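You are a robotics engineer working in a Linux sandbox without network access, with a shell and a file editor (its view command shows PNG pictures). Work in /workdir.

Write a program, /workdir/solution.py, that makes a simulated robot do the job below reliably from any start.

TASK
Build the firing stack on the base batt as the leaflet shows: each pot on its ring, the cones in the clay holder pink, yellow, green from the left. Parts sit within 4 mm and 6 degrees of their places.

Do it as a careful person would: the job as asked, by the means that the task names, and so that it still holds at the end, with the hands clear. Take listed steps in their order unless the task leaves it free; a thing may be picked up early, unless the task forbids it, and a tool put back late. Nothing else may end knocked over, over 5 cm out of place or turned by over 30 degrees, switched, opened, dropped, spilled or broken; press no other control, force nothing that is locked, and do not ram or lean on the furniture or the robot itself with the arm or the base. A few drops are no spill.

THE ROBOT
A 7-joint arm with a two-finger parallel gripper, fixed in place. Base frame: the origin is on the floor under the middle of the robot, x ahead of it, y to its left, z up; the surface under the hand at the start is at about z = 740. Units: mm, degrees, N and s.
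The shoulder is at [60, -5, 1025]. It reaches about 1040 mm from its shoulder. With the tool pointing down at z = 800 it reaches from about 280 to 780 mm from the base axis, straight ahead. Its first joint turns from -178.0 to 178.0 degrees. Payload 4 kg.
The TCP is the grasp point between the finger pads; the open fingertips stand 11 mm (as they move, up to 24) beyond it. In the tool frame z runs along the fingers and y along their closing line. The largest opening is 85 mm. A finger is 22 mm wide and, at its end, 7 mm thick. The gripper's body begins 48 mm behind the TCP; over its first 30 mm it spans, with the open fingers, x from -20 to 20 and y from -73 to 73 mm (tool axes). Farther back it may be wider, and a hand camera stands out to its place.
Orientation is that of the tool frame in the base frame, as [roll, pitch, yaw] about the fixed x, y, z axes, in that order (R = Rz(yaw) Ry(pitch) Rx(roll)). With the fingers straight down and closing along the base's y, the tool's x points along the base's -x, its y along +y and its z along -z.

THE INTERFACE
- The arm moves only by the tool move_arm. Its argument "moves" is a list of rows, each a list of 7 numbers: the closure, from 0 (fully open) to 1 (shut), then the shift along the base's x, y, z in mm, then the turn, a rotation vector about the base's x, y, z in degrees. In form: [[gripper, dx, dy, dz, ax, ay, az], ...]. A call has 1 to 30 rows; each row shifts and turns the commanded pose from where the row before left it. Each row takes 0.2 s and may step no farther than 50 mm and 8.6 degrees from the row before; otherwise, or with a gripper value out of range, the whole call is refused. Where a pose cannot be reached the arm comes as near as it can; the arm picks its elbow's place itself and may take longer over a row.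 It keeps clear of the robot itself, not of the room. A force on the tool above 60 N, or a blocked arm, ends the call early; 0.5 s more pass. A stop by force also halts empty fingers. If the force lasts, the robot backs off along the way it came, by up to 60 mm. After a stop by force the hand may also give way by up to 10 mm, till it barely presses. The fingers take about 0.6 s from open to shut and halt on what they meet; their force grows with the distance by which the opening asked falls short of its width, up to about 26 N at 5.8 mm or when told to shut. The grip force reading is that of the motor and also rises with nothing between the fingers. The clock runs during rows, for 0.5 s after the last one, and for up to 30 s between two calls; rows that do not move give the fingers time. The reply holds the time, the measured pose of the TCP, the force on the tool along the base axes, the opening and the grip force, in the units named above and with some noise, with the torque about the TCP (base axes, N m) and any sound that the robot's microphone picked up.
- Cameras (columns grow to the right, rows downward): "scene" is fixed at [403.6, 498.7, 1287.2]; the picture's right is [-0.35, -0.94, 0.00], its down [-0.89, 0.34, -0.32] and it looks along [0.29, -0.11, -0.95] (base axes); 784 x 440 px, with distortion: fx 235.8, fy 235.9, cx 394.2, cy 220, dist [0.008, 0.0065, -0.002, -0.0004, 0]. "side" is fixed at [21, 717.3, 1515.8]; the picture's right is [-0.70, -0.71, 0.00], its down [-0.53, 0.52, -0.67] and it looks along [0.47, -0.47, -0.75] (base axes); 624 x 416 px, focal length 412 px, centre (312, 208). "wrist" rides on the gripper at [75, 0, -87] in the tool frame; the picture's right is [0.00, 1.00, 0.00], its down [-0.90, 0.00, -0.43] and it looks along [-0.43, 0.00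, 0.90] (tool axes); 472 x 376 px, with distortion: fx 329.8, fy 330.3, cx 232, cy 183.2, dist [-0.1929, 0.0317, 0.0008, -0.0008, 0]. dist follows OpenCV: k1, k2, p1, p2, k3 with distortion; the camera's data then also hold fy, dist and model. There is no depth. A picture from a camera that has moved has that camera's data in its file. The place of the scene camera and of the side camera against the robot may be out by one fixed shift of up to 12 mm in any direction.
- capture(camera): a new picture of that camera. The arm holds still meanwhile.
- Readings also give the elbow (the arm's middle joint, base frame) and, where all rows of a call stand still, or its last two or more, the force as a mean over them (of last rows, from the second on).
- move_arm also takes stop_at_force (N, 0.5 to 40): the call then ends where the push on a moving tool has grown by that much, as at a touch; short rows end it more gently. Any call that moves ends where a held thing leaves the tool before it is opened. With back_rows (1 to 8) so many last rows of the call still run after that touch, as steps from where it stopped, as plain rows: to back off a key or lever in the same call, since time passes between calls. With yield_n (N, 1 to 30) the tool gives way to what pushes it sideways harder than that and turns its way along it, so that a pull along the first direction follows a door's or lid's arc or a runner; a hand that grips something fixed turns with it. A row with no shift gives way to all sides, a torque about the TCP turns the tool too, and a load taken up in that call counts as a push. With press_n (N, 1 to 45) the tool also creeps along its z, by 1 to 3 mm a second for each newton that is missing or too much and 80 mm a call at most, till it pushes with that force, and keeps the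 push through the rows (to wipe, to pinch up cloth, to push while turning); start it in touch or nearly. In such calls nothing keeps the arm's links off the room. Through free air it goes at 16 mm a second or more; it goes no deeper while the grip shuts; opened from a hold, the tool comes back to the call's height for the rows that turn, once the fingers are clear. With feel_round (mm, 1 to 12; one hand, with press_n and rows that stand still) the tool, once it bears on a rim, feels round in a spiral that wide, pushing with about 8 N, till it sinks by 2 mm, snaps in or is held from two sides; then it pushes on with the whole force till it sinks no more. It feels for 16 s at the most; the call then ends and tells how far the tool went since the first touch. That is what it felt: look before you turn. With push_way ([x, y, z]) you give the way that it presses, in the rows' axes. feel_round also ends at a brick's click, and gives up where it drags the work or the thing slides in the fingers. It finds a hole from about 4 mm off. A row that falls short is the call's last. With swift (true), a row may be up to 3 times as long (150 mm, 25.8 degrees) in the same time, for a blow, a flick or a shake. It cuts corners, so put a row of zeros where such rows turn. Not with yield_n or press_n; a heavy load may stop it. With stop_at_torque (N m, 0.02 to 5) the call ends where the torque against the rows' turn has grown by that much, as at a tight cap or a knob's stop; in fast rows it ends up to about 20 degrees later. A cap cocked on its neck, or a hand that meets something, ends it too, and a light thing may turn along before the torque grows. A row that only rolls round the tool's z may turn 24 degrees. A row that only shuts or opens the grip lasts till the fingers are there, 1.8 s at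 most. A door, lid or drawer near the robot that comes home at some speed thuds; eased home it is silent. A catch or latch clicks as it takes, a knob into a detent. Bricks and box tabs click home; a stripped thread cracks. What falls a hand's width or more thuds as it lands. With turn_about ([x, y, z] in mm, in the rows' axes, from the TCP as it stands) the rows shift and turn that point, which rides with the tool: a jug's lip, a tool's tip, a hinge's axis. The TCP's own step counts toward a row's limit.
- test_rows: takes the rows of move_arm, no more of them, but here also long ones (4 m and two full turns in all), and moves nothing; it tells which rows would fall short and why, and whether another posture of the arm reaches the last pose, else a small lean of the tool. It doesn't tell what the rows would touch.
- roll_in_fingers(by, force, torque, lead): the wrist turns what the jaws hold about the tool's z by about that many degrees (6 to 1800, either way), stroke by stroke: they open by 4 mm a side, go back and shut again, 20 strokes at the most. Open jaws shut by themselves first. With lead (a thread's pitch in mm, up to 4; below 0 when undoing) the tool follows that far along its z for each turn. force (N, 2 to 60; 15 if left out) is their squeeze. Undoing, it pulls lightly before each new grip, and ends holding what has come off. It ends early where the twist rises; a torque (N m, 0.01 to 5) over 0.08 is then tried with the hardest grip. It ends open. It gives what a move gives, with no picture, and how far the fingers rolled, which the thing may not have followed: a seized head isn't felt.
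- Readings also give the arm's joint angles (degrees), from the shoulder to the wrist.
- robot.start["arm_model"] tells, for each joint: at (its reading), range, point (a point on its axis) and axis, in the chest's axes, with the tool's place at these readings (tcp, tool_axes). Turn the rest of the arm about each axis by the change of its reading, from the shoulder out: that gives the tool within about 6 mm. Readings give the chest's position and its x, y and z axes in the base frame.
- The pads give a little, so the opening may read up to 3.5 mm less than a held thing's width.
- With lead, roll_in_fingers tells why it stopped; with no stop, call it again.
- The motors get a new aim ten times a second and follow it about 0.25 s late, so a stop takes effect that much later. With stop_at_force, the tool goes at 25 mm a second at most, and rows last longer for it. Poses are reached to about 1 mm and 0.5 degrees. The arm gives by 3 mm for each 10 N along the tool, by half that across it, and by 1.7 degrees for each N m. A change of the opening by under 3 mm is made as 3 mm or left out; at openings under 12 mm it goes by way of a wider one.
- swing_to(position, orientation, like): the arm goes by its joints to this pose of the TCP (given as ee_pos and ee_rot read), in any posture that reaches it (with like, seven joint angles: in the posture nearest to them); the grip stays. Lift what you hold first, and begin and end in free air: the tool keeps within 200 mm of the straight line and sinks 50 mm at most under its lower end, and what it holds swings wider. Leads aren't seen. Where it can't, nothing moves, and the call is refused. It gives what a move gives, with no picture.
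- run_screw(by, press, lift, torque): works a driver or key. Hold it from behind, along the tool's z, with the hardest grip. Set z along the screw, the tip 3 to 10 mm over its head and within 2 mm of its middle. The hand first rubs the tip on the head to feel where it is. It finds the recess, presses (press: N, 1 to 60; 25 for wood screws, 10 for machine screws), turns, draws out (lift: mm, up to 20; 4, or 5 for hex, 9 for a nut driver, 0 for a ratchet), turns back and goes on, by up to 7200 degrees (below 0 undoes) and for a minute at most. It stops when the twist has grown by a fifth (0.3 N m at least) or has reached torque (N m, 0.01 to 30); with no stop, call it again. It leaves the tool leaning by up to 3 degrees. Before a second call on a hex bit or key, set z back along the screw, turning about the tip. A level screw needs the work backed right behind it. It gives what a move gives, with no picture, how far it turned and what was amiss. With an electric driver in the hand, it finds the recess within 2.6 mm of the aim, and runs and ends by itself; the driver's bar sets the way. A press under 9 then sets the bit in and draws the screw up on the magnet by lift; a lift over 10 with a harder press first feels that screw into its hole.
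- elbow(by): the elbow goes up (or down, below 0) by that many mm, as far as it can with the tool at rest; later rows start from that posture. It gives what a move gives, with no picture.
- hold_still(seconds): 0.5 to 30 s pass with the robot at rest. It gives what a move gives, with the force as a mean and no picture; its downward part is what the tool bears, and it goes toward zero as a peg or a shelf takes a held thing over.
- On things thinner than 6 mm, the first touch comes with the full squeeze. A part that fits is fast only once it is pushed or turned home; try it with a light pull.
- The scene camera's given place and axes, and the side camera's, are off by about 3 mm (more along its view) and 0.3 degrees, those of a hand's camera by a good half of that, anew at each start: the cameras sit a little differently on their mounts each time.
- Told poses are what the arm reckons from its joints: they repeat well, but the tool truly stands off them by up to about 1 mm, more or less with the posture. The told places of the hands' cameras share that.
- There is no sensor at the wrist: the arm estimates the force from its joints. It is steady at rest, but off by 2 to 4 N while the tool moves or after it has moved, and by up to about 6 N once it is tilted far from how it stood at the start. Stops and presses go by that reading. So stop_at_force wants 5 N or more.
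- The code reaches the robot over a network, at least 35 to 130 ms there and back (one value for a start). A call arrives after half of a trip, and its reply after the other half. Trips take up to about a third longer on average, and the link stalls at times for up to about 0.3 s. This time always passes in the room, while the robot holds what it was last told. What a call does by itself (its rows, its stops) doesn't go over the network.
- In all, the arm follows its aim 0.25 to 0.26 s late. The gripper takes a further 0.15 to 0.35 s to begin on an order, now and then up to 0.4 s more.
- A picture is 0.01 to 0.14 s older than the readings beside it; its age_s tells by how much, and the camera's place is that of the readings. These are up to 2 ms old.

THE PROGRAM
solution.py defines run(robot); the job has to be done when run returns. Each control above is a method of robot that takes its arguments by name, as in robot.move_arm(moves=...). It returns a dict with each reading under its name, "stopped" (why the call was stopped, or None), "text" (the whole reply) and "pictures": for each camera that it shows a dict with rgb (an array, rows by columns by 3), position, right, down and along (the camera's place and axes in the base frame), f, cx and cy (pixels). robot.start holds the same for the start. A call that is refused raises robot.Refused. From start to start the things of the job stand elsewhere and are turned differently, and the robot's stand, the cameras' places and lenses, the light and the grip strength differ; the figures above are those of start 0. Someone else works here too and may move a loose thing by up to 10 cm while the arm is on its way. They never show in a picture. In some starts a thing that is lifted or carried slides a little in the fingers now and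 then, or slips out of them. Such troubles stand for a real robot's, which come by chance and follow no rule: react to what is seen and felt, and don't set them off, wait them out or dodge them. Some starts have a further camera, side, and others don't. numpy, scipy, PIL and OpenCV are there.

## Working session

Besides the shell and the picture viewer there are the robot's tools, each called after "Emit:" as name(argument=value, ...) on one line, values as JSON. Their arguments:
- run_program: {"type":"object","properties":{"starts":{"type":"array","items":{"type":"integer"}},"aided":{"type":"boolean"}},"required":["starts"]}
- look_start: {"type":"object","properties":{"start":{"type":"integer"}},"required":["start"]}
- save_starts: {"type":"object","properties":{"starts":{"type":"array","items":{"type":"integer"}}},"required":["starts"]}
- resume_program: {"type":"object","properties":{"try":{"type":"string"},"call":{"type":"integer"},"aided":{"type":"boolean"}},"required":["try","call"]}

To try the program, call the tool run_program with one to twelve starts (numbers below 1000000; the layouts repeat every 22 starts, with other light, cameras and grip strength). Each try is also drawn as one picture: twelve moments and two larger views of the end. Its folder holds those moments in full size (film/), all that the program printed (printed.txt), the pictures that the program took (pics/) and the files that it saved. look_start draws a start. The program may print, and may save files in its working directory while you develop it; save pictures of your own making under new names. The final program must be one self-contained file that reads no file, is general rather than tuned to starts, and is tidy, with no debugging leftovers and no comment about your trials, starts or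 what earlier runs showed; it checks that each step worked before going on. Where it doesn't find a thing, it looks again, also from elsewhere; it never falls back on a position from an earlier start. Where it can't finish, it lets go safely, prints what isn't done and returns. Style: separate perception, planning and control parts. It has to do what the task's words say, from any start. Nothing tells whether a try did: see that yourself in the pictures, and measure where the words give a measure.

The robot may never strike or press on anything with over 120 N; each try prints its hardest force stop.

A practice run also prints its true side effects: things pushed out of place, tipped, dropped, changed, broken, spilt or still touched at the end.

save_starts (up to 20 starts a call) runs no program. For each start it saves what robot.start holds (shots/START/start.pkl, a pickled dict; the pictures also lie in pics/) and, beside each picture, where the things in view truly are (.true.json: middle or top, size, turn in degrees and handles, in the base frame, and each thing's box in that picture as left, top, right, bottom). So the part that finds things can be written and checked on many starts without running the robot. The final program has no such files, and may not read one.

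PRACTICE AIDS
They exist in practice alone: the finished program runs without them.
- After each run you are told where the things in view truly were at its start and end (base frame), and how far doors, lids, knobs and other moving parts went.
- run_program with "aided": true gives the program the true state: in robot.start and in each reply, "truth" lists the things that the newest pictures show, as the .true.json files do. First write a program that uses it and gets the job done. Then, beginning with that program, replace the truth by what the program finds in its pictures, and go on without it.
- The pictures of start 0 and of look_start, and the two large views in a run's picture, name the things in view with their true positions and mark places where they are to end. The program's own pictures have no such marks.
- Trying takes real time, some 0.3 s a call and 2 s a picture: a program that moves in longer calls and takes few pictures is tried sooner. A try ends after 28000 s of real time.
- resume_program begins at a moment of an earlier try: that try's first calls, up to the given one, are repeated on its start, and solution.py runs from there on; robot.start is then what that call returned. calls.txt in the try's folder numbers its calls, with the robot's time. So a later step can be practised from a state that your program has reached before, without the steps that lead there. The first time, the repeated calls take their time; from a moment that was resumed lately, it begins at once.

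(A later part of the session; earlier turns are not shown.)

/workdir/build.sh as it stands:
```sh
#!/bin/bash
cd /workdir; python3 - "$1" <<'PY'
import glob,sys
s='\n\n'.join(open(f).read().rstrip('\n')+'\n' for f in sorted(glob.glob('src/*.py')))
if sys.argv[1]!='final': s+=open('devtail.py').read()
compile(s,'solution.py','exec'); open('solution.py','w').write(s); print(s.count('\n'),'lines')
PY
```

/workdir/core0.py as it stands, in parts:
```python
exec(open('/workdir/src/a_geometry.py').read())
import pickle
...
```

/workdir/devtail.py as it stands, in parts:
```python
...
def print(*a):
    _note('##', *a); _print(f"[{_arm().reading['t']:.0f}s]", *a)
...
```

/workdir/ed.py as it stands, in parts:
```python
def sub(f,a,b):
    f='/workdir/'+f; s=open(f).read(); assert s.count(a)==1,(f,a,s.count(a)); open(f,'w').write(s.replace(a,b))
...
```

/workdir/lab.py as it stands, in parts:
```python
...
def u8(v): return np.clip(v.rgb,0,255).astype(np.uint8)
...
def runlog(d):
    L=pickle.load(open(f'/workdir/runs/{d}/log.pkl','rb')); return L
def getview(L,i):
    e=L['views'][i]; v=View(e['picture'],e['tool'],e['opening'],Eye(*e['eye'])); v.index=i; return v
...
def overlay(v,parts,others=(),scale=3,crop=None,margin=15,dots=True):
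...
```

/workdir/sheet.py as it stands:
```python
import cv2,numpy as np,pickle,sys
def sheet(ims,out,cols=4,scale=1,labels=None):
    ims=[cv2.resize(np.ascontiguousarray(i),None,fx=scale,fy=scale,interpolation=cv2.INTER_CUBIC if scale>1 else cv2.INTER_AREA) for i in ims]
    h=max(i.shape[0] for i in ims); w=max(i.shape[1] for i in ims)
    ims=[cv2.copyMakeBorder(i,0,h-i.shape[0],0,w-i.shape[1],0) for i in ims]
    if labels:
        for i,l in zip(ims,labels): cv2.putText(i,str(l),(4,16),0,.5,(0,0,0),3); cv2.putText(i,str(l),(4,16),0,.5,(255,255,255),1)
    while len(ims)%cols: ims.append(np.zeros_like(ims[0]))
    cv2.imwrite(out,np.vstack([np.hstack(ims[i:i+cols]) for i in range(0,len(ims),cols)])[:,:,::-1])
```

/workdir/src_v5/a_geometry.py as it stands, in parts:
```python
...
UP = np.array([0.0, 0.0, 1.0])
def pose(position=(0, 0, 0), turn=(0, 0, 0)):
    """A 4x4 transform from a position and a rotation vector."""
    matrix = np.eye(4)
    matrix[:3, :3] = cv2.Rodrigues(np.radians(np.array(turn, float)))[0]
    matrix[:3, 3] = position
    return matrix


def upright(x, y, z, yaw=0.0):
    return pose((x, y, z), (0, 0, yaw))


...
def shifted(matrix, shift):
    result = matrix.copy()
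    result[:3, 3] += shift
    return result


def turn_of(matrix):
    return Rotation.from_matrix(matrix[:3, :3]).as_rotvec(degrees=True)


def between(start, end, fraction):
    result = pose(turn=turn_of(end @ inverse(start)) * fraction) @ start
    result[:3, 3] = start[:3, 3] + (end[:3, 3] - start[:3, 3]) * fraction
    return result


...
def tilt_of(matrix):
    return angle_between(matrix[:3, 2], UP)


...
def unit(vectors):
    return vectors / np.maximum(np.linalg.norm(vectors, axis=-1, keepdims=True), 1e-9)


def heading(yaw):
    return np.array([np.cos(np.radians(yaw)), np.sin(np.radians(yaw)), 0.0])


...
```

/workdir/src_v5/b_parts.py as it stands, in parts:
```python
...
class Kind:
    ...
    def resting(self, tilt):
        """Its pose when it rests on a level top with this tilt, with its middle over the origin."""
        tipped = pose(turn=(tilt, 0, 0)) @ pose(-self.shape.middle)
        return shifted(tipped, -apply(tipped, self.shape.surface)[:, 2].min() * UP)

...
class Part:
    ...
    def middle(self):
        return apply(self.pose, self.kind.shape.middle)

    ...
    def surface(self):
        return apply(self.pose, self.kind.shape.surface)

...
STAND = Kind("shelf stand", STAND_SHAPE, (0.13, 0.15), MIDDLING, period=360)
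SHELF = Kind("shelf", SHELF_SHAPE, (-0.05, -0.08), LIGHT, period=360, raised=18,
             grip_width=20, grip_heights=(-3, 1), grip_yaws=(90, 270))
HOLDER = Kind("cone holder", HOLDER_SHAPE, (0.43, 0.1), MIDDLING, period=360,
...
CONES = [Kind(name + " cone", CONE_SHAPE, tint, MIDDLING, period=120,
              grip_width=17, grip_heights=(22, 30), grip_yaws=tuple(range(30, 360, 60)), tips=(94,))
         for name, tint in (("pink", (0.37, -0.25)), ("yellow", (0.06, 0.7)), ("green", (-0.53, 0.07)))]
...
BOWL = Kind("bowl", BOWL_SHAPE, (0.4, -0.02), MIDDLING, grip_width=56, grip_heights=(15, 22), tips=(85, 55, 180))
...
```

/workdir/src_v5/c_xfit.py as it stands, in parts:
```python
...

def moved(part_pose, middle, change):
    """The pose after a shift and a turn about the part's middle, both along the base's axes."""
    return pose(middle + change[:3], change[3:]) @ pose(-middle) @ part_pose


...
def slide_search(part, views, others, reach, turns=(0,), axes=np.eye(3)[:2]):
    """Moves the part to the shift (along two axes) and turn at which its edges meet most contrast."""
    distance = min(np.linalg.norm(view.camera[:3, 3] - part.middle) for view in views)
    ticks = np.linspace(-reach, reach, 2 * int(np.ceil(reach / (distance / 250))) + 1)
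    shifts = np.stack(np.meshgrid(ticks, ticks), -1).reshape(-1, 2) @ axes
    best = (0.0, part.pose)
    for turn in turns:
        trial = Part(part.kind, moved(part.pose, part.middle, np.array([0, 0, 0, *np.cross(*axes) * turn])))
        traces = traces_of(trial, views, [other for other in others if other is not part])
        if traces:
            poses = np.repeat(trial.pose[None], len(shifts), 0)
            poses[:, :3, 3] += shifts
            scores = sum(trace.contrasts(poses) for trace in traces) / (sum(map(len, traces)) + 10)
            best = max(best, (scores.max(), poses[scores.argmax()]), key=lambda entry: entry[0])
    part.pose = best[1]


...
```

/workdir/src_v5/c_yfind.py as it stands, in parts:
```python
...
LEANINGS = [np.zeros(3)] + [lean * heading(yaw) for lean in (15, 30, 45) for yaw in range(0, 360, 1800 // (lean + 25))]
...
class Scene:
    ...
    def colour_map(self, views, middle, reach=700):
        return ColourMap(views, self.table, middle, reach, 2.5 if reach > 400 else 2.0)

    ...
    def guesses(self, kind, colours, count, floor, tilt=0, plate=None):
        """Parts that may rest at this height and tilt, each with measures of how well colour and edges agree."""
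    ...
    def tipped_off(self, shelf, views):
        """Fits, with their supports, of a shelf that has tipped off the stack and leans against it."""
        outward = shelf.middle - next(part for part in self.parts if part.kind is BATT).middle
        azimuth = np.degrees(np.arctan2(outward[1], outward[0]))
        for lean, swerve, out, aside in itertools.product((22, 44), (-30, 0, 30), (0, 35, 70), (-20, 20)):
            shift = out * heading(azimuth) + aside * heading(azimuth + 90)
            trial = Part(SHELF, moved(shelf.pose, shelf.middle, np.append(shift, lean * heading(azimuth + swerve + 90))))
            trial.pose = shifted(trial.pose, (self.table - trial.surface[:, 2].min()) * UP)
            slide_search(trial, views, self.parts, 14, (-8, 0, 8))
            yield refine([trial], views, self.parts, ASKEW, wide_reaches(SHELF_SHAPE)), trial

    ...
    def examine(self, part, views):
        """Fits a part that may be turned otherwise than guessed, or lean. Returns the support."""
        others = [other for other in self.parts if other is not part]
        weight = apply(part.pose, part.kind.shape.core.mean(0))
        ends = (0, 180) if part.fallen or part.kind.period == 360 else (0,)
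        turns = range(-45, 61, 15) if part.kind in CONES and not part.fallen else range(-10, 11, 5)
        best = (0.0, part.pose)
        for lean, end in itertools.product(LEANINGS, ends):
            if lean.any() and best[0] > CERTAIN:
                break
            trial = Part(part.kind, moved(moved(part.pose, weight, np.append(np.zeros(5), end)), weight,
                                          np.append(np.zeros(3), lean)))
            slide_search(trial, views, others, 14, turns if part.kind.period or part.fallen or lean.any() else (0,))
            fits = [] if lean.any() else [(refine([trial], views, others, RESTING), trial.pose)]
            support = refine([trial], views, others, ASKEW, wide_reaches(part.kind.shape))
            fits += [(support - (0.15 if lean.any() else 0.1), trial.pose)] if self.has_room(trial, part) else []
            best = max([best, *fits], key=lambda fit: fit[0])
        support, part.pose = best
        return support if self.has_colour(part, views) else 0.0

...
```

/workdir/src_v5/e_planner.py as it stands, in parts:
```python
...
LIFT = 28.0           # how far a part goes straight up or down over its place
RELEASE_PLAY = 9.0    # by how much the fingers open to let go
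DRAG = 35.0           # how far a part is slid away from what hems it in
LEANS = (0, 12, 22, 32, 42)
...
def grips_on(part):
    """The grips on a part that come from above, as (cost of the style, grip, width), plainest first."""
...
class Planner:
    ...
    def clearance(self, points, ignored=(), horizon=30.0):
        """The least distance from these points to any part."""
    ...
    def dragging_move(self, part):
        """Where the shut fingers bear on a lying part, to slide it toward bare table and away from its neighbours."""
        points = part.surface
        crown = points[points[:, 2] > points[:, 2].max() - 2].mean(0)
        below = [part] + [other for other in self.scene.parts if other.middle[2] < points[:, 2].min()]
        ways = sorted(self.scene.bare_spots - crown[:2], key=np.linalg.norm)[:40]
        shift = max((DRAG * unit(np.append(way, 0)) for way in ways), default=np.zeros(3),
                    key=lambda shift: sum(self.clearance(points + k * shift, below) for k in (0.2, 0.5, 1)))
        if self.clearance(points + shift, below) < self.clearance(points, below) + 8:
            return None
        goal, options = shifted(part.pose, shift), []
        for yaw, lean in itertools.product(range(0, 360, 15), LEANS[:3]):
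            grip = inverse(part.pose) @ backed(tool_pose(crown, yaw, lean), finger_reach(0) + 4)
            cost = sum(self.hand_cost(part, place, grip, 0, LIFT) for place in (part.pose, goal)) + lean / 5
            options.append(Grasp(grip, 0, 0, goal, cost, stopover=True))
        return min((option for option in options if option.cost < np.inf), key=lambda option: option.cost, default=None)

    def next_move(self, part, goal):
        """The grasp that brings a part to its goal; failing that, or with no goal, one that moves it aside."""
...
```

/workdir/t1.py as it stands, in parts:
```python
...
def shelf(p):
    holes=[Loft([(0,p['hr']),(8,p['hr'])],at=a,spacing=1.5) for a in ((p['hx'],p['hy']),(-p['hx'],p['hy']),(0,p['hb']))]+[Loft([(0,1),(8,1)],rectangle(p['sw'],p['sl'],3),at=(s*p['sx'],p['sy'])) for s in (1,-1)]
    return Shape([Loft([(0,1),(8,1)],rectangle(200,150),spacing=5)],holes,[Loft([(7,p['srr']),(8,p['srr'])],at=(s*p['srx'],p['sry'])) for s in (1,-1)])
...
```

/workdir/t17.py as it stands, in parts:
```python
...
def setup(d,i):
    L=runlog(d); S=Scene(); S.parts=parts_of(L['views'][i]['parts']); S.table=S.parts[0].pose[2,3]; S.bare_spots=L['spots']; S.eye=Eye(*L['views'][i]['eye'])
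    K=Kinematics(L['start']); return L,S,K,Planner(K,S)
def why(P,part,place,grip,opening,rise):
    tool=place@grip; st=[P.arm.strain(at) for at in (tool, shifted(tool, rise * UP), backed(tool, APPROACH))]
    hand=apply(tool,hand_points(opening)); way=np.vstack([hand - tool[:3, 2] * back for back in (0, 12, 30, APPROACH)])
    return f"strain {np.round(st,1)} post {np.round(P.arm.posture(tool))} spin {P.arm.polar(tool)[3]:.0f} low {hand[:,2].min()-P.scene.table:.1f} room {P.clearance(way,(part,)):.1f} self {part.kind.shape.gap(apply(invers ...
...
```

```bash
cd /workdir && grep -n -i "drag" runs/034_start33{08,11}/notes.txt; echo; awk '/DROP top shelf/{f=1} f' runs/034_start3308/notes.txt | cut -c1-190 | head -30; echo; awk '/DROP bowl/{f=1} f' runs/034_start3310/notes.txt | cut -c1-190 | head -30; echo;  awk '/DROP green/{f=1} f' runs/034_start3311/notes.txt | cut -c1-190 | head -30
```

```text
runs/034_start3308/notes.txt:73: 326.1 v66  drag pink cone (517.8 -365.9 732.2) F (0.1 -0.9 0.7) 
runs/034_start3311/notes.txt:36: 161.9 v35  drag pink cone (447.1 -105.3 761.8) F (-0.8 -0.3 0.9) 
runs/034_start3311/notes.txt:46: 200.8 v41  drag pink cone (444.4 -107.9 745.8) F (-1.0 0.2 0.7) 

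 965.1 v232 DROP top shelf row 6/17 z 970 to go 285
 970.4 v232 ## Setback: the shelf was dropped.
 970.4 v232 verify shelf s0.00  
 979.5 v235 search shelf [('(740 -115 758)', 0), ('(833 -457 848)', 0)] [30s cpu]
1015.5 v237 examine shelf s0.87 (740.0 -115.5 762.0) tilt 0 
1015.5 v237 verify shelf s0.87 (740.0 -115.5 758.0) tilt 0 yaw -134 
1015.5 v237 find_again True shelf (740.0 -115.5 758.0) tilt 0 [31s cpu]
1023.8 v239   stack ok s0.75 d (-0.2 -0.2 0.3) (0.0 -0.0 0.0)
1023.8 v239   track inspect short prop ok s0.85 d (-0.0 0.0 -0.0) (0.0 0.1 -0.0)
1023.8 v239   track inspect short prop ok s0.89 d (-0.1 0.0 -0.0) (0.1 0.1 0.0)
1023.8 v239   track inspect short prop ok s0.89 d (-0.1 -0.0 0.0) (-0.0 0.2 0.0)
1023.8 v239   track inspect bowl ok s0.90 d (-0.0 0.0 -0.0) (0.0 0.0 0.0)
1023.8 v239   track inspect cup ok s0.89 d (-0.0 -0.0 -0.0) (-0.0 0.1 -0.0)
1023.8 v239   track inspect dish ok s0.49 d (-0.1 -0.2 -0.5) (-0.1 -0.1 -0.0)
1023.8 v239 inspect open 1 back short prop (0.5 0.0 0.8)(-0.1 0.1 0.0) right short prop (-0.3 0.5 1.0)(-0.1 0.1 0.0) left short prop (0.5 0.0 0.8)(0.1 0.2 -0.0) bowl (0.8 -0.8 1.0)(-0.0 -0.1
1023.8 v239 stopover shelf None 
1023.8 v239 stopover cone rack None 
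1023.8 v239 put_aside False cone rack 
1023.8 v239 make_room shelf 
1023.8 v239 ## Setback: no grasp suits the shelf.
1023.8 v239 verify shelf s0.00  
1033.7 v242 search shelf [('(740 -115 758)', 0), ('(1006 -392 758)', 0)] [32s cpu]
1069.5 v244 examine shelf s0.94 (740.0 -115.7 762.6) tilt 0 
1069.5 v244 verify shelf s0.94 (739.9 -115.6 758.6) tilt 0 yaw -134 
1069.5 v244 find_again True shelf (739.9 -115.6 758.6) tilt 0 [33s cpu]
1077.6 v246   stack ok s0.73 d (0.3 -0.0 0.1) (-0.0 -0.0 -0.0)
1077.6 v246   track inspect short prop ok s0.82 d (0.0 -0.0 -0.0) (-0.0 -0.1 0.0)
1077.6 v246   track inspect short prop ok s0.84 d (-0.0 0.0 -0.0) (0.1 0.0 -0.0)
1077.6 v246   track inspect short prop ok s0.88 d (0.0 -0.0 0.0) (-0.0 -0.1 0.0)
1077.6 v246   track inspect bowl ok s0.81 d (0.0 0.0 -0.0) (0.0 -0.1 0.0)

 620.3 v157 DROP bowl row 1/16 z 895 to go 297
 625.9 v157 ## Setback: the bowl was dropped.
 625.9 v157 verify bowl s0.00  
 635.9 v160 search bowl [('(-6 -517 765)', 85), ('(21 -531 765)', 85)] [13s cpu]
 654.8 v162 examine bowl s0.24 (16.5 -515.9 766.2) tilt 85 [9s cpu]
 669.6 v164 examine bowl s0.23 (15.4 -517.1 766.2) tilt 85 [9s cpu]
 669.6 v164 verify bowl s0.24 (33.9 -511.4 764.6) tilt 85 yaw -76 [18s cpu]
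 719.2 v178 search bowl [('(24 -534 765)', 85), ('(41 -507 765)', 85), ('(7 -501 765)', 85)] [22s cpu]
 747.7 v180 examine bowl s0.30 (18.2 -521.9 763.1) tilt 135 [9s cpu]
 762.7 v182 examine bowl s0.27 (27.3 -524.2 766.2) tilt 85 [10s cpu]
 778.1 v184 examine bowl s0.23 (2.8 -524.6 766.2) tilt 85 [9s cpu]
 778.1 v184 verify bowl s0.30 (24.5 -533.0 775.8) tilt 135 yaw -138 [29s cpu]
 778.1 v184 find_again False bowl (31.6 -439.1 909.6) tilt 0 [82s cpu]
 795.5 v186   stack ok s0.71 d (0.6 0.0 -0.6) (0.0 0.0 0.1)
 795.5 v186   track inspect cup ok s0.87 d (-0.2 -0.2 -0.0) (-0.3 0.2 -0.0)
 795.5 v186   track inspect dish ok s0.83 d (0.0 -0.0 -0.0) (-0.0 -0.1 -0.0)
 795.5 v186 inspect open 5 cup (-0.8 -0.2 0.4)(-0.3 -0.0 -0.0) dish (0.2 -0.4 1.1)(-0.2 -0.4 -0.0) 
 795.5 v186 verify bowl s0.00  
 804.8 v189 search bowl [('(-7 -515 765)', 85), ('(20 -530 765)', 85)] [14s cpu]
 825.4 v191 examine bowl s0.27 (16.9 -516.9 766.2) tilt 85 [9s cpu]
 839.1 v193 examine bowl s0.22 (15.1 -521.0 759.1) tilt 125 [8s cpu]
 839.1 v193 verify bowl s0.27 (34.8 -515.4 764.6) tilt 85 yaw -85 [17s cpu]
 876.3 v203 search bowl [('(-8 -513 765)', 85), ('(23 -531 765)', 85), ('(15 -487 765)', 85)] [20s cpu]
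 904.5 v205 examine bowl s0.26 (16.6 -516.6 766.2) tilt 85 [9s cpu]
 918.6 v207 examine bowl s0.24 (38.8 -519.9 766.2) tilt 85 [10s cpu]
 933.7 v209 examine bowl s0.25 (12.6 -510.2 766.2) tilt 85 [10s cpu]
 933.7 v209 verify bowl s0.26 (34.4 -514.3 764.6) tilt 85 yaw -83 [29s cpu]
 933.7 v209 find_again False bowl (31.6 -439.1 909.6) tilt 0 [81s cpu]
 933.7 v209 verify bowl s0.00  
 952.4 v212 search bowl [('(-7 -511 765)', 85), ('(19 -530 765)', 85)] [15s cpu]

 385.2 v85  DROP green cone row 15/22 z 902 to go 24
 390.3 v85  ## Setback: the green cone was dropped.
 390.3 v85  verify green cone s0.00  
 399.1 v88  search green cone [('(582 -42 746)', 94), ('(573 13 746)', 94), ('(585 -24 746)', 94)] [7s cpu]
 412.4 v90  examine green cone s0.72 (600.7 -21.6 750.8) tilt 81 
 412.4 v90  verify green cone s0.72 (580.5 -42.0 746.3) tilt 81 yaw 135 
 412.4 v90  find_again True green cone (580.5 -42.0 746.3) tilt 81 [7s cpu]
 419.7 v92    stack ok s0.72 d (-0.3 -0.3 -0.6) (-0.0 0.0 0.1)
 419.7 v92    track inspect yellow cone ok s0.79 d (-0.2 -0.1 0.6) (-0.1 0.2 1.0)
 419.7 v92    track inspect pink cone ok s0.75 d (-0.1 -0.7 1.0) (-1.0 0.1 -0.5)
 419.7 v92    track inspect cone holder ok s0.79 d (0.0 0.0 -0.0) (0.1 -0.2 0.0)
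 419.7 v92  inspect open 15 yellow cone (1.0 -0.7 1.0)(-1.2 0.1 0.0) pink cone (0.3 0.2 1.3)(-0.7 0.0 -1.3) holder (1.1 0.6 0.6)(1.1 -0.1 0.1) 
 419.7 v92  stopover green cone None 
 419.7 v92  stopover green cone None 
 419.7 v92  stopover cone rack None 
 419.7 v92  put_aside False cone rack 
 419.7 v92  make_room green cone 
 419.7 v92  ## Setback: no grasp suits the green cone.
 419.7 v92  verify green cone s0.00  
 428.9 v95  search green cone [('(581 -42 746)', 94), ('(581 -48 746)', 94), ('(588 -29 746)', 94)] [7s cpu]
 442.3 v97  examine green cone s0.73 (600.6 -21.6 750.4) tilt 81 
 442.3 v97  verify green cone s0.73 (580.4 -42.0 745.9) tilt 81 yaw 135 
 442.3 v97  find_again True green cone (580.4 -42.0 745.9) tilt 81 [8s cpu]
 449.5 v99    stack ok s0.77 d (0.1 0.2 0.1) (0.0 -0.0 0.0)
 449.5 v99    track inspect yellow cone ok s0.79 d (0.0 0.0 0.1) (-0.0 0.0 -0.3)
 449.5 v99    track inspect pink cone ok s0.75 d (-0.0 -0.1 -0.0) (-0.2 0.1 0.1)
 449.5 v99    track inspect cone holder ok s0.80 d (-0.0 0.0 -0.0) (0.1 -0.0 -0.0)
 449.5 v99  inspect open 15 yellow cone (1.1 -0.8 1.2)(-1.4 0.1 -0.5) pink cone (0.3 0.1 1.4)(-1.0 0.1 -1.0) holder (1.0 0.6 0.6)(1.3 -0.2 0.2) 
 449.5 v99  stopover green cone None 
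 449.5 v99  stopover green cone None 
```

```bash
cd /workdir && cat > t43.py <<'E'
from lab import *
ims=[]
for d,idx in (('034_start3308',(236,237)),('034_start3310',(161,162)),('034_start3311',(89,90))):
    L=runlog(d)
    ims.append(np.hstack([u8(getview(L,i)) for i in idx]))
cv2.imwrite('v/a.png',np.vstack(ims)[...,::-1])
E
python3 t43.py
```

```text
(no output)
```

View /workdir/v/a.png

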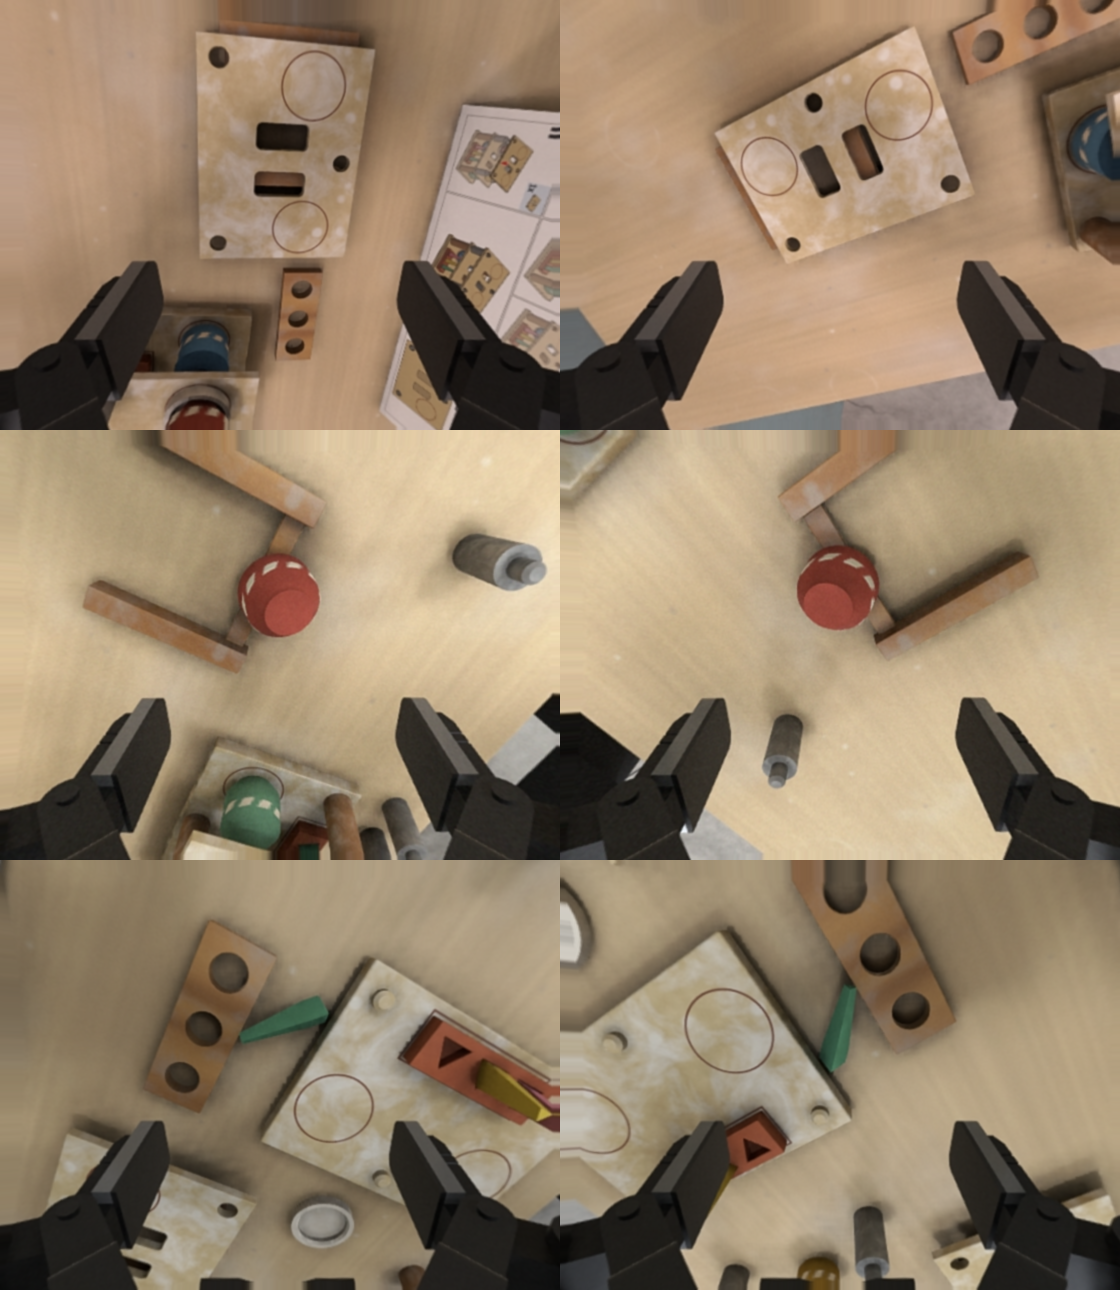

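```bash
cd /workdir && cat > t44.py <<'E'
from t17 import *
L,S,K,P=setup('034_start3308',239)
sh=[p for p in S.parts if p.kind is SHELF and p.pose[2,3]<800][0]
print(sh.pose[:3,3], S.table,[ (p.kind.name,p.pose[:3,3].round(1)) for p in S.parts if p.kind is STAND])
for style,g,w in grips_on(sh)[:8]: print(round(style,1),why(P,sh,sh.pose,g,30,LIFT))
L,S,K,P=setup('034_start3311',92)
c=[p for p in S.parts if p.kind is CONES[2]][0]
print(c.pose.round(2))
for style,g,w in grips_on(c)[:14]: print(round(style,1),w,why(P,c,c.pose,g,w+11,LIFT))
points=c.surface
below=[c]+[o for o in S.parts if o.middle[2]<points[:,2].min()]
print([b.kind.name for b in below],P.clearance(points,below))
for a in range(0,360,20): print(a,[round(P.clearance(points+k*heading(a),below),1) for k in (7,17,35,50,70,100)])
E
python3 t44.py
```

```text
[ 739.98 -115.49  758.04] 739.4324017094905 [('shelf stand', array([ 412. , -509.9,  740.9])), ('shelf stand', array([772.3, -86. , 740.6]))]
0.0 strain [1.2 1.2 1.4] post [693.  73. 146.] spin 326 low 16.1 room -3.2 self 2.4
0.0 strain [0.1 0.2 0.3] post [693.  73. -34.] spin 146 low 16.1 room -3.2 self 2.4
0.2 strain [inf inf inf] post [750. 105. 148.] spin 326 low 16.1 room -3.2 self 0.8
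0.2 strain [0. 0. 0.] post [638.  51. -43.] spin 145 low 16.1 room -3.2 self 0.8
0.8 strain [inf inf inf] post [796. 112. 148.] spin 326 low 16.0 room -3.3 self 1.1
0.8 strain [0. 0. 0.] post [594.  37. -58.] spin 145 low 16.1 room -3.2 self 1.1
0.8 strain [1.2 1.2 1.4] post [693.  73. 146.] spin 326 low 20.1 room 0.7 self 2.6
0.8 strain [0.1 0.2 0.3] post [693.  73. -34.] spin 146 low 20.1 room 0.7 self 2.6
[[ -0.71  -0.11   0.69 580.53]
 [  0.7   -0.11   0.7  -41.99]
 [ -0.01   0.99   0.16 746.26]
 [  0.     0.     0.     1.  ]]
0.0 13.0 strain [0.2 0.2 inf] post [699.  98.  32.] spin 225 low -1.9 room -5.9 self 3.9
0.0 13.0 strain [1.4 1.3 inf] post [ 699.   98. -148.] spin 45 low -1.9 room -5.9 self 3.9
0.2 13.0 strain [inf inf inf] post [725. 112.  35.] spin 225 low -2.1 room -5.8 self 3.7
0.2 13.0 strain [0.  0.  0.3] post [671.  87.  32.] spin 226 low -1.6 room -5.9 self 3.4
0.2 13.0 strain [inf inf inf] post [ 725.  112. -145.] spin 45 low -2.1 room -5.8 self 3.7
0.2 13.0 strain [1.2 1.2 1.3] post [ 671.   87. -148.] spin 46 low -1.6 room -5.9 self 3.4
0.5 13.0 strain [0. 0. 0.] post [639.  75.  33.] spin 226 low -1.0 room -5.6 self 3.4
0.5 13.0 strain [1.1 1.1 1.1] post [ 639.   75. -147.] spin 46 low -1.0 room -5.6 self 3.4
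1.0 13.0 strain [0. 0. 0.] post [578.  54.  40.] spin 226 low 0.8 room -4.9 self 3.6
1.0 13.0 strain [0.7 0.7 0.7] post [ 578.   54. -140.] spin 46 low 0.8 room -4.9 self 3.6
1.5 13.0 strain [0. 0. 0.] post [519.  35.  59.] spin 227 low -0.1 room -6.0 self 3.9
1.5 13.0 strain [0.4 0.4 0.4] post [ 519.   35. -121.] spin 47 low -0.1 room -6.0 self 3.9
2.2 13.0 strain [0. 0. 0.] post [461.  28. 117.] spin 226 low -1.1 room -5.5 self 4.1
2.2 13.0 strain [0.5 0.5 0.4] post [461.  28. -63.] spin 46 low -1.1 room -5.5 self 4.1
['green cone'] 0.4056309502112754
0 [np.float64(-1.6), np.float64(-4.3), np.float64(-5.9), np.float64(-5.9), np.float64(-4.9), np.float64(7.7)]
20 [np.float64(-1.4), np.float64(-4.0), np.float64(-6.0), np.float64(-5.8), np.float64(-5.8), np.float64(1.6)]
40 [np.float64(-1.1), np.float64(-3.3), np.float64(-5.3), np.float64(-5.8), np.float64(-6.0), np.float64(-5.6)]
60 [np.float64(-0.6), np.float64(-2.0), np.float64(-4.3), np.float64(-6.0), np.float64(-5.0), np.float64(-6.0)]
80 [np.float64(0.1), np.float64(-0.5), np.float64(-1.3), np.float64(-2.0), np.float64(-3.0), np.float64(2.4)]
100 [np.float64(0.4), np.float64(-1.4), np.float64(-4.0), np.float64(-6.0), np.float64(-7.5), np.float64(-7.5)]
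120 [np.float64(-1.8), np.float64(-5.7), np.float64(-7.8), np.float64(-7.8), np.float64(-8.0), np.float64(-7.8)]
140 [np.float64(-3.1), np.float64(-7.5), np.float64(-7.8), np.float64(-8.0), np.float64(-8.0), np.float64(-8.0)]
160 [np.float64(-4.0), np.float64(-7.5), np.float64(-7.8), np.float64(-8.0), np.float64(-8.0), np.float64(-8.0)]
180 [np.float64(-4.4), np.float64(-7.5), np.float64(-8.0), np.float64(-8.0), np.float64(-8.0), np.float64(-8.0)]
200 [np.float64(-4.0), np.float64(-7.5), np.float64(-7.8), np.float64(-8.0), np.float64(-8.0), np.float64(-8.0)]
220 [np.float64(-3.1), np.float64(-7.5), np.float64(-7.8), np.float64(-8.0), np.float64(-8.0), np.float64(-7.7)]
240 [np.float64(-1.7), np.float64(-5.3), np.float64(-7.5), np.float64(-7.8), np.float64(-7.7), np.float64(0.9)]
260 [np.float64(0.6), np.float64(-1.0), np.float64(-3.1), np.float64(-1.9), np.float64(5.4), np.float64(19.9)]
280 [np.float64(0.1), np.float64(-0.5), np.float64(-1.3), np.float64(-0.3), np.float64(10.5), 30.0]
300 [np.float64(-0.6), np.float64(-2.0), np.float64(-4.3), np.float64(-3.7), np.float64(2.3), np.float64(28.1)]
320 [np.float64(-1.1), np.float64(-3.3), np.float64(-6.0), np.float64(-5.6), np.float64(-3.2), np.float64(15.6)]
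340 [np.float64(-1.4), np.float64(-4.0), np.float64(-5.3), np.float64(-5.8), np.float64(-5.0), np.float64(6.7)]
```

```bash
cd /workdir && sed -n 25,60p runs/034_start3311/notes.txt | cut -c1-170; echo; sed -n 52,90p runs/034_start3308/notes.txt | cut -c1-170
```

```text
 127.2 v30  search pink cone [('(473 -79 746)', 94), ('(471 -66 762)', 94), ('(478 -112 740)', 0)] 
 139.0 v32  examine pink cone s0.63 (472.3 -108.9 752.9) tilt 108 
 139.0 v32  verify pink cone s0.63 (472.6 -81.3 761.8) tilt 108 yaw -1 
 139.0 v32  find_again True pink cone (472.6 -81.3 761.8) tilt 108 [13s cpu]
 146.5 v34    stack ok s0.81 d (0.1 -0.0 -0.4) (0.0 0.0 0.0)
 146.5 v34    track inspect cone holder ok s0.91 d (0.0 0.1 0.0) (0.3 -0.1 -0.0)
 146.5 v34  inspect open 17 holder (0.6 0.3 0.8)(0.8 -0.0 0.2) 
 146.5 v34  stopover pink cone None 
 146.5 v34  stopover pink cone None 
 151.1 v35    track approach pink cone ok s0.74 d (-0.1 -0.4 0.0) (-0.0 -0.0 0.2)
 156.4 v35    move STOP stopped in row 11: the force on the tool changed left (-0.3 0.8 -6.7) F (-1.4 -0.9 1.6) w 0.0 
 161.9 v35  drag pink cone (447.1 -105.3 761.8) F (-0.8 -0.3 0.9) 
 161.9 v35  verify pink cone s0.00  
 171.4 v38  search pink cone [('(472 -86 746)', 94), ('(474 -74 762)', 94), ('(476 -107 740)', 0)] [7s cpu]
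 184.2 v40  examine pink cone s0.73 (471.2 -115.0 743.8) tilt 94 
 184.2 v40  verify pink cone s0.73 (471.7 -86.0 745.8) tilt 94 yaw -1 
 184.2 v40  find_again True pink cone (471.7 -86.0 745.8) tilt 94 [7s cpu]
 184.2 v40  stopover pink cone None 
 184.2 v40  stopover pink cone None 
 189.9 v41    track approach pink cone ok s0.88 d (0.1 0.2 0.0) (0.0 0.0 0.1)
 195.2 v41    move STOP stopped in row 11: the force on the tool changed left (0.5 -0.6 -6.1) F (-0.3 0.5 0.7) w 0.0 
 200.8 v41  drag pink cone (444.4 -107.9 745.8) F (-1.0 0.2 0.7) 
 200.8 v41  verify pink cone s0.00  
 209.6 v44  search pink cone [('(446 -108 746)', 94), ('(450 -117 740)', 0), ('(444 -92 746)', 94)] [6s cpu]
 222.4 v46  examine pink cone s0.84 (446.5 -136.7 743.9) tilt 94 
 222.4 v46  verify pink cone s0.84 (445.4 -107.8 745.9) tilt 94 yaw 2 
 222.4 v46  find_again True pink cone (445.4 -107.8 745.9) tilt 94 [7s cpu]
 222.4 v46  stopover pink cone None 
 222.4 v46  stopover pink cone None 
 222.4 v46  stopover short prop (np.float64(0.1), '(473 -308 740)') 
 227.4 v47    track approach short prop ok s0.71 d (-0.1 -0.2 0.1) (-0.0 0.0 -0.1)
 231.3 v48    track take short prop ok s0.62 d (0.1 0.2 0.1) (-0.0 0.0 -0.1)
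 232.8 v49    track take short prop ok s0.51 d (-0.3 -0.6 0.0) (-0.2 -0.1 -0.0)
 234.6 v49  take short prop w 26.8 cost 0.1 lean 0 polar (-16 450 817 166) q (-17 36 -2 104 1 40 -15) STOPOVER 
 237.8 v50    track sight short prop ok s0.66 d (0.0 -0.0 0.1) (0.0 -0.1 -0.0)
 242.2 v50    move STOP stopped in row 12: the force on the tool changed left (0.2 -0.1 -13.2) F (-1.8 0.0 1.1) w 26.8 

 225.2 v51  examine pink cone s0.44 (541.8 -307.9 737.6) tilt 73 [8s cpu]
 239.0 v53  examine pink cone s0.32 (527.1 -296.8 744.2) tilt 94 [7s cpu]
 239.0 v53  verify pink cone s0.44 (524.5 -329.7 729.3) tilt 73 yaw 154 [22s cpu]
 239.0 v53  find_again True pink cone (524.5 -329.7 729.3) tilt 73 [29s cpu]
 252.6 v55    stack ok s0.82 d (0.2 -0.3 0.1) (0.0 0.0 -0.1)
 252.6 v55    track inspect cone holder ok s0.91 d (0.1 -0.1 0.0) (-0.6 -0.4 0.0)
 252.6 v55  inspect open 17 holder (0.2 0.1 0.6)(0.5 0.1 -0.1) 
 252.6 v55  stopover pink cone None 
 252.6 v55  stopover pink cone None 
 256.3 v56    track approach pink cone LOST s0.29 d (0.0 0.0 0.0) (-0.0 0.0 0.0)
 256.3 v56  verify pink cone s0.00  
 265.9 v59  search pink cone [('(524 -300 746)', 94), ('(551 -283 746)', 94), ('(560 -282 762)', 94)] [7s cpu]
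 278.9 v61  examine pink cone s0.00 (539.6 -272.0 744.2) tilt 94 
 290.1 v63  examine pink cone s0.44 (540.9 -309.5 740.1) tilt 74 [8s cpu]
 303.8 v65  examine pink cone s0.36 (529.4 -305.0 760.5) tilt 94 [8s cpu]
 303.8 v65  verify pink cone s0.44 (523.6 -331.4 732.2) tilt 74 yaw 153 [23s cpu]
 303.8 v65  find_again True pink cone (523.6 -331.4 732.2) tilt 74 [30s cpu]
 303.8 v65  stopover pink cone None 
 303.8 v65  stopover pink cone None 
 314.9 v66    track approach pink cone ok s0.64 d (-0.1 0.1 0.0) (0.0 0.0 1.6)
 320.4 v66    move STOP stopped in row 13: the force on the tool changed left (-0.4 -0.2 -4.9) F (0.7 -1.2 2.4) w 0.0 
 326.1 v66  drag pink cone (517.8 -365.9 732.2) F (0.1 -0.9 0.7) 
 326.1 v66  verify pink cone s0.00  
 335.1 v69  search pink cone [('(520 -364 746)', 94), ('(532 -358 740)', 0), ('(539 -343 740)', 0)] 
 346.9 v71  examine pink cone s0.81 (538.1 -341.1 744.5) tilt 94 
 346.9 v71  verify pink cone s0.81 (520.2 -363.8 746.5) tilt 94 yaw 142 
 346.9 v71  find_again True pink cone (520.2 -363.8 746.5) tilt 94 [6s cpu]
 346.9 v71  stopover pink cone None 
 346.9 v71  stopover pink cone (np.float64(9.8), '(538 -202 763)') 
 350.7 v72    track approach pink cone ok s0.87 d (-0.1 0.2 0.1) (-0.0 -0.0 -0.1)
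 354.6 v73    track take pink cone ok s0.72 d (-0.8 0.0 0.2) (-0.0 -0.0 0.0)
 356.6 v74    track take pink cone ok s0.84 d (1.8 1.7 0.0) (-0.1 -0.2 1.8)
 358.2 v74  take pink cone w 58.3 cost 9.8 lean 90 polar (-35 588 791 177) q (-25 53 16 74 -11 56 3) STOPOVER 
 360.9 v75    track sight pink cone ok s0.88 d (0.0 -0.0 0.0) (-0.1 -0.3 -0.1)
 365.1 v75    move STOP stopped in row 11: the force on the tool changed left (-0.8 0.0 -11.7) F (-0.8 0.2 3.4) w 58.3 
 368.1 v76    track set_aside pink cone ok s0.87 d (-0.4 -1.3 1.3) (-0.1 -0.0 -1.7)
 368.1 v76  set_aside (538 -202 763) tilt 94 
 368.1 v76  stopover pink cone (np.float64(4.3), '(702 184 740)') 
 373.8 v77    track approach pink cone ok s0.93 d (0.6 -0.2 0.1) (-0.0 0.0 -0.1)
```

```bash
cd /workdir && cat > t45.py <<'E'
from t17 import *
L,S,K,P=setup('034_start3310',160)
views=[getview(L,i) for i in (158,159,160)]
for v in views: v.eye=S.eye
spot=np.array([31.6,-439.1,S.table]); C=S.colour_map(views,spot,280)
for tilt in (0,*BOWL.tips):
    print(tilt,[(round(c,2),round(s,2),p.middle.round()) for c,s,p in S.guesses(BOWL,C,7,S.table,tilt)])
close=[getview(L,i) for i in (161,162)]
for z in (0,12):
    p=Part(BOWL,upright(17,-516,S.table+z)@BOWL.resting(180)); t=time.time(); print(S.examine(p,close),p.middle,tilt_of(p.pose),time.time()-t)
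cv2.imwrite('v/a.png',np.hstack([overlay(v,[p],crop=(200,80,380,260)) for v in close])[...,::-1])
S.parts.append(p); t=time.time(); g=P.next_move(p,None); print(g and (g.cost,g.width,tilt_of(g.goal)),time.time()-t)
E
python3 t45.py
```

```text
0 [(0.1, 0.16, array([   6., -509.,  758.]))]
85 [(0.35, 0.12, array([  32., -472.,  766.])), (0.32, 0.3, array([  12., -515.,  766.])), (0.3, 0.21, array([  28., -515.,  766.])), (0.28, 0.21, array([  25., -514.,  766.])), (0.25, 0.13, array([  14., -497.,  766.])), (0.24, 0.17, array([  49., -491.,  766.])), (0.19, 0.31, array([  10., -514.,  766.]))]
55 [(0.13, 0.24, array([  12., -505.,  763.])), (0.1, 0.12, array([   0., -490.,  763.])), (0.09, 0.06, array([  18., -461.,  763.])), (0.09, 0.16, array([   2., -564.,  763.]))]
180 [(0.14, 0.27, array([  14., -513.,  758.]))]
0.5748716176601887 [  14.63 -512.81  765.58] 163.9886167041855 1.6478092670440674
0.5755054208516232 [  14.62 -512.81  765.63] 163.97972915977013 1.4723992347717285
(np.float64(9.20472179446682), 56, np.float64(85.0)) 15.556268692016602
```

```bash
cd /workdir && cat > /tmp/e.py <<'E'
import sys; sys.path.insert(0,'/workdir')
from ed import *
sub('src/b_parts.py','grip_heights=(-3, 1), grip_yaws=(90, 270)','grip_heights=(-3, 2.5), grip_yaws=(90, 270)')
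sub('src/c_yfind.py','''        ends = (0, 180) if part.fallen or part.kind.period == 360 else (0,)
''','''        starts = [part.pose]
        if part.fallen or part.kind.period == 360:
            starts.append(turned(part.pose, weight, 180 * UP))
        if part.fallen and 180 in part.kind.tips:
            starts.append(upright(*weight[:2], part.surface[:, 2].min()) @ part.kind.resting(180))
''')
sub('src/c_yfind.py','''        for lean, end in itertools.product(LEANINGS, ends):''','''        for lean, start in itertools.product(LEANINGS, starts):''')
sub('src/c_yfind.py','''            trial = Part(part.kind, moved(moved(part.pose, weight, np.append(np.zeros(5), end)), weight,
                                          np.append(np.zeros(3), lean)))
''','''            trial = Part(part.kind, turned(start, weight, lean))
''')
sub('src/c_yfind.py','''            trial = Part(SHELF, moved(shelf.pose, shelf.middle, np.append(shift, lean * heading(azimuth + swerve + 90))))
            trial.pose = shifted(trial.pose, (self.table - trial.surface[:, 2].min()) * UP)
''','''            trial = Part(SHELF, turned(shelf.pose, shelf.middle, lean * heading(azimuth + swerve + 90)))
            trial.pose = shifted(trial.pose, shift + (self.table - trial.surface[:, 2].min()) * UP)
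''')
sub('src/c_xfit.py','''def moved(part_pose, middle, change):
    """The pose after a shift and a turn about the part's middle, both along the base's axes."""
    return pose(middle + change[:3], change[3:]) @ pose(-middle) @ part_pose
''','''def moved(part_pose, middle, change):
    """The pose after a shift and a turn about the part's middle, both along the base's axes."""
    return shifted(turned(part_pose, middle, change[3:]), change[:3])
''')
sub('src/c_xfit.py','''moved(part.pose, part.middle, np.array([0, 0, 0, *np.cross(*axes) * turn]))''','''turned(part.pose, part.middle, np.cross(*axes) * turn)''')
sub('src/a_geometry.py','''def turn_of(matrix):''','''def turned(matrix, pivot, turn):
    return pose(pivot, turn) @ pose(-pivot) @ matrix


def turn_of(matrix):''')
sub('src/e_planner.py','''DRAG = 35.0           # how far a part is slid away from what hems it in''','''DRAGS = (35.0, 80.0)  # how far a part may be slid away from what hems it in''')
between('src/e_planner.py','''        ways = sorted(self.scene.bare_spots''','''        goal, options = shifted''','''        ways = [np.append(way, 0) for way in sorted(self.scene.bare_spots - crown[:2], key=np.linalg.norm)[:60]]
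        for length in DRAGS:
            shift = max((length * unit(way) for way in ways), default=np.zeros(3),
                        key=lambda shift: sum(self.clearance(points + k * shift, below) for k in (0.2, 0.5, 1)))
            if self.clearance(points + shift, below) > self.clearance(points, below) + 8:
                break
        else:
            return None
''')
E
cat ed.py; python3 /tmp/e.py; sed -n '/def dragging_move/,/def next_move/p' src/e_planner.py
cat > t46.py <<'E'
from t17 import *
L,S,K,P=setup('034_start3308',239)
sh=[p for p in S.parts if p.kind is SHELF and p.pose[2,3]<800][0]
batt=S.parts[0]; g=P.next_move(sh,batt.pose@pose((0,0,152))); print(g and (g.cost,g.stopover))
L,S,K,P=setup('034_start3311',92)
c=[p for p in S.parts if p.kind is CONES[2]][0]
g=P.next_move(c,None); print(g and (g.cost,g.width,(g.goal-c.pose)[:3,3]))
L,S,K,P=setup('034_start3310',160)
close=[getview(L,i) for i in (161,162)]
p=Part(BOWL,upright(12,-515,S.table,40)@BOWL.resting(85)); t=time.time(); print(S.examine(p,close),p.middle,tilt_of(p.pose),time.time()-t)
E
python3 t46.py
```

```text
def sub(f,a,b):
    f='/workdir/'+f; s=open(f).read(); assert s.count(a)==1,(f,a,s.count(a)); open(f,'w').write(s.replace(a,b))
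def between(f,a,b,new):
    f='/workdir/'+f; s=open(f).read(); assert s.count(a)==1,(f,a,s.count(a)); i=s.index(a); j=s.index(b,i+1) if b else len(s); open(f,'w').write(s[:i]+new+s[j:])
    def dragging_move(self, part):
        """Where the shut fingers bear on a lying part, to slide it toward bare table and away from its neighbours."""
        points = part.surface
        crown = points[points[:, 2] > points[:, 2].max() - 2].mean(0)
        below = [part] + [other for other in self.scene.parts if other.middle[2] < points[:, 2].min()]
        ways = [np.append(way, 0) for way in sorted(self.scene.bare_spots - crown[:2], key=np.linalg.norm)[:60]]
        for length in DRAGS:
            shift = max((length * unit(way) for way in ways), default=np.zeros(3),
                        key=lambda shift: sum(self.clearance(points + k * shift, below) for k in (0.2, 0.5, 1)))
            if self.clearance(points + shift, below) > self.clearance(points, below) + 8:
                break
        else:
            return None
        goal, options = shifted(part.pose, shift), []
        for yaw, lean in itertools.product(range(0, 360, 15), LEANS[:3]):
            grip = inverse(part.pose) @ backed(tool_pose(crown, yaw, lean), finger_reach(0) + 4)
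            cost = sum(self.hand_cost(part, place, grip, 0, LIFT) for place in (part.pose, goal)) + lean / 5
            options.append(Grasp(grip, 0, 0, goal, cost, stopover=True))
        return min((option for option in options if option.cost < np.inf), key=lambda option: option.cost, default=None)

    def next_move(self, part, goal):
(np.float64(4.884750585927054), False)
(0.0, 0, array([ -3.05, -79.94,   0.  ]))
0.5762773131616002 [  14.63 -512.81  765.58] 163.9826481009074 2.4309093952178955
```

```bash
cd /workdir && ./build.sh && tail -5 solution.py | cut -c1-100
```

```text
2004 lines
    except Exception:
        _print(_tb.format_exc()[-900:]); _note(_tb.format_exc()); raise
    finally:
        _LOG['start'] = {k: v for k, v in robot.start.items() if k != 'pictures'}; _LOG['placed'] = 
        _pk.dump(_LOG, open('log.pkl', 'wb')); open('notes.txt', 'w').write('\n'.join(_LOG['notes'])
```

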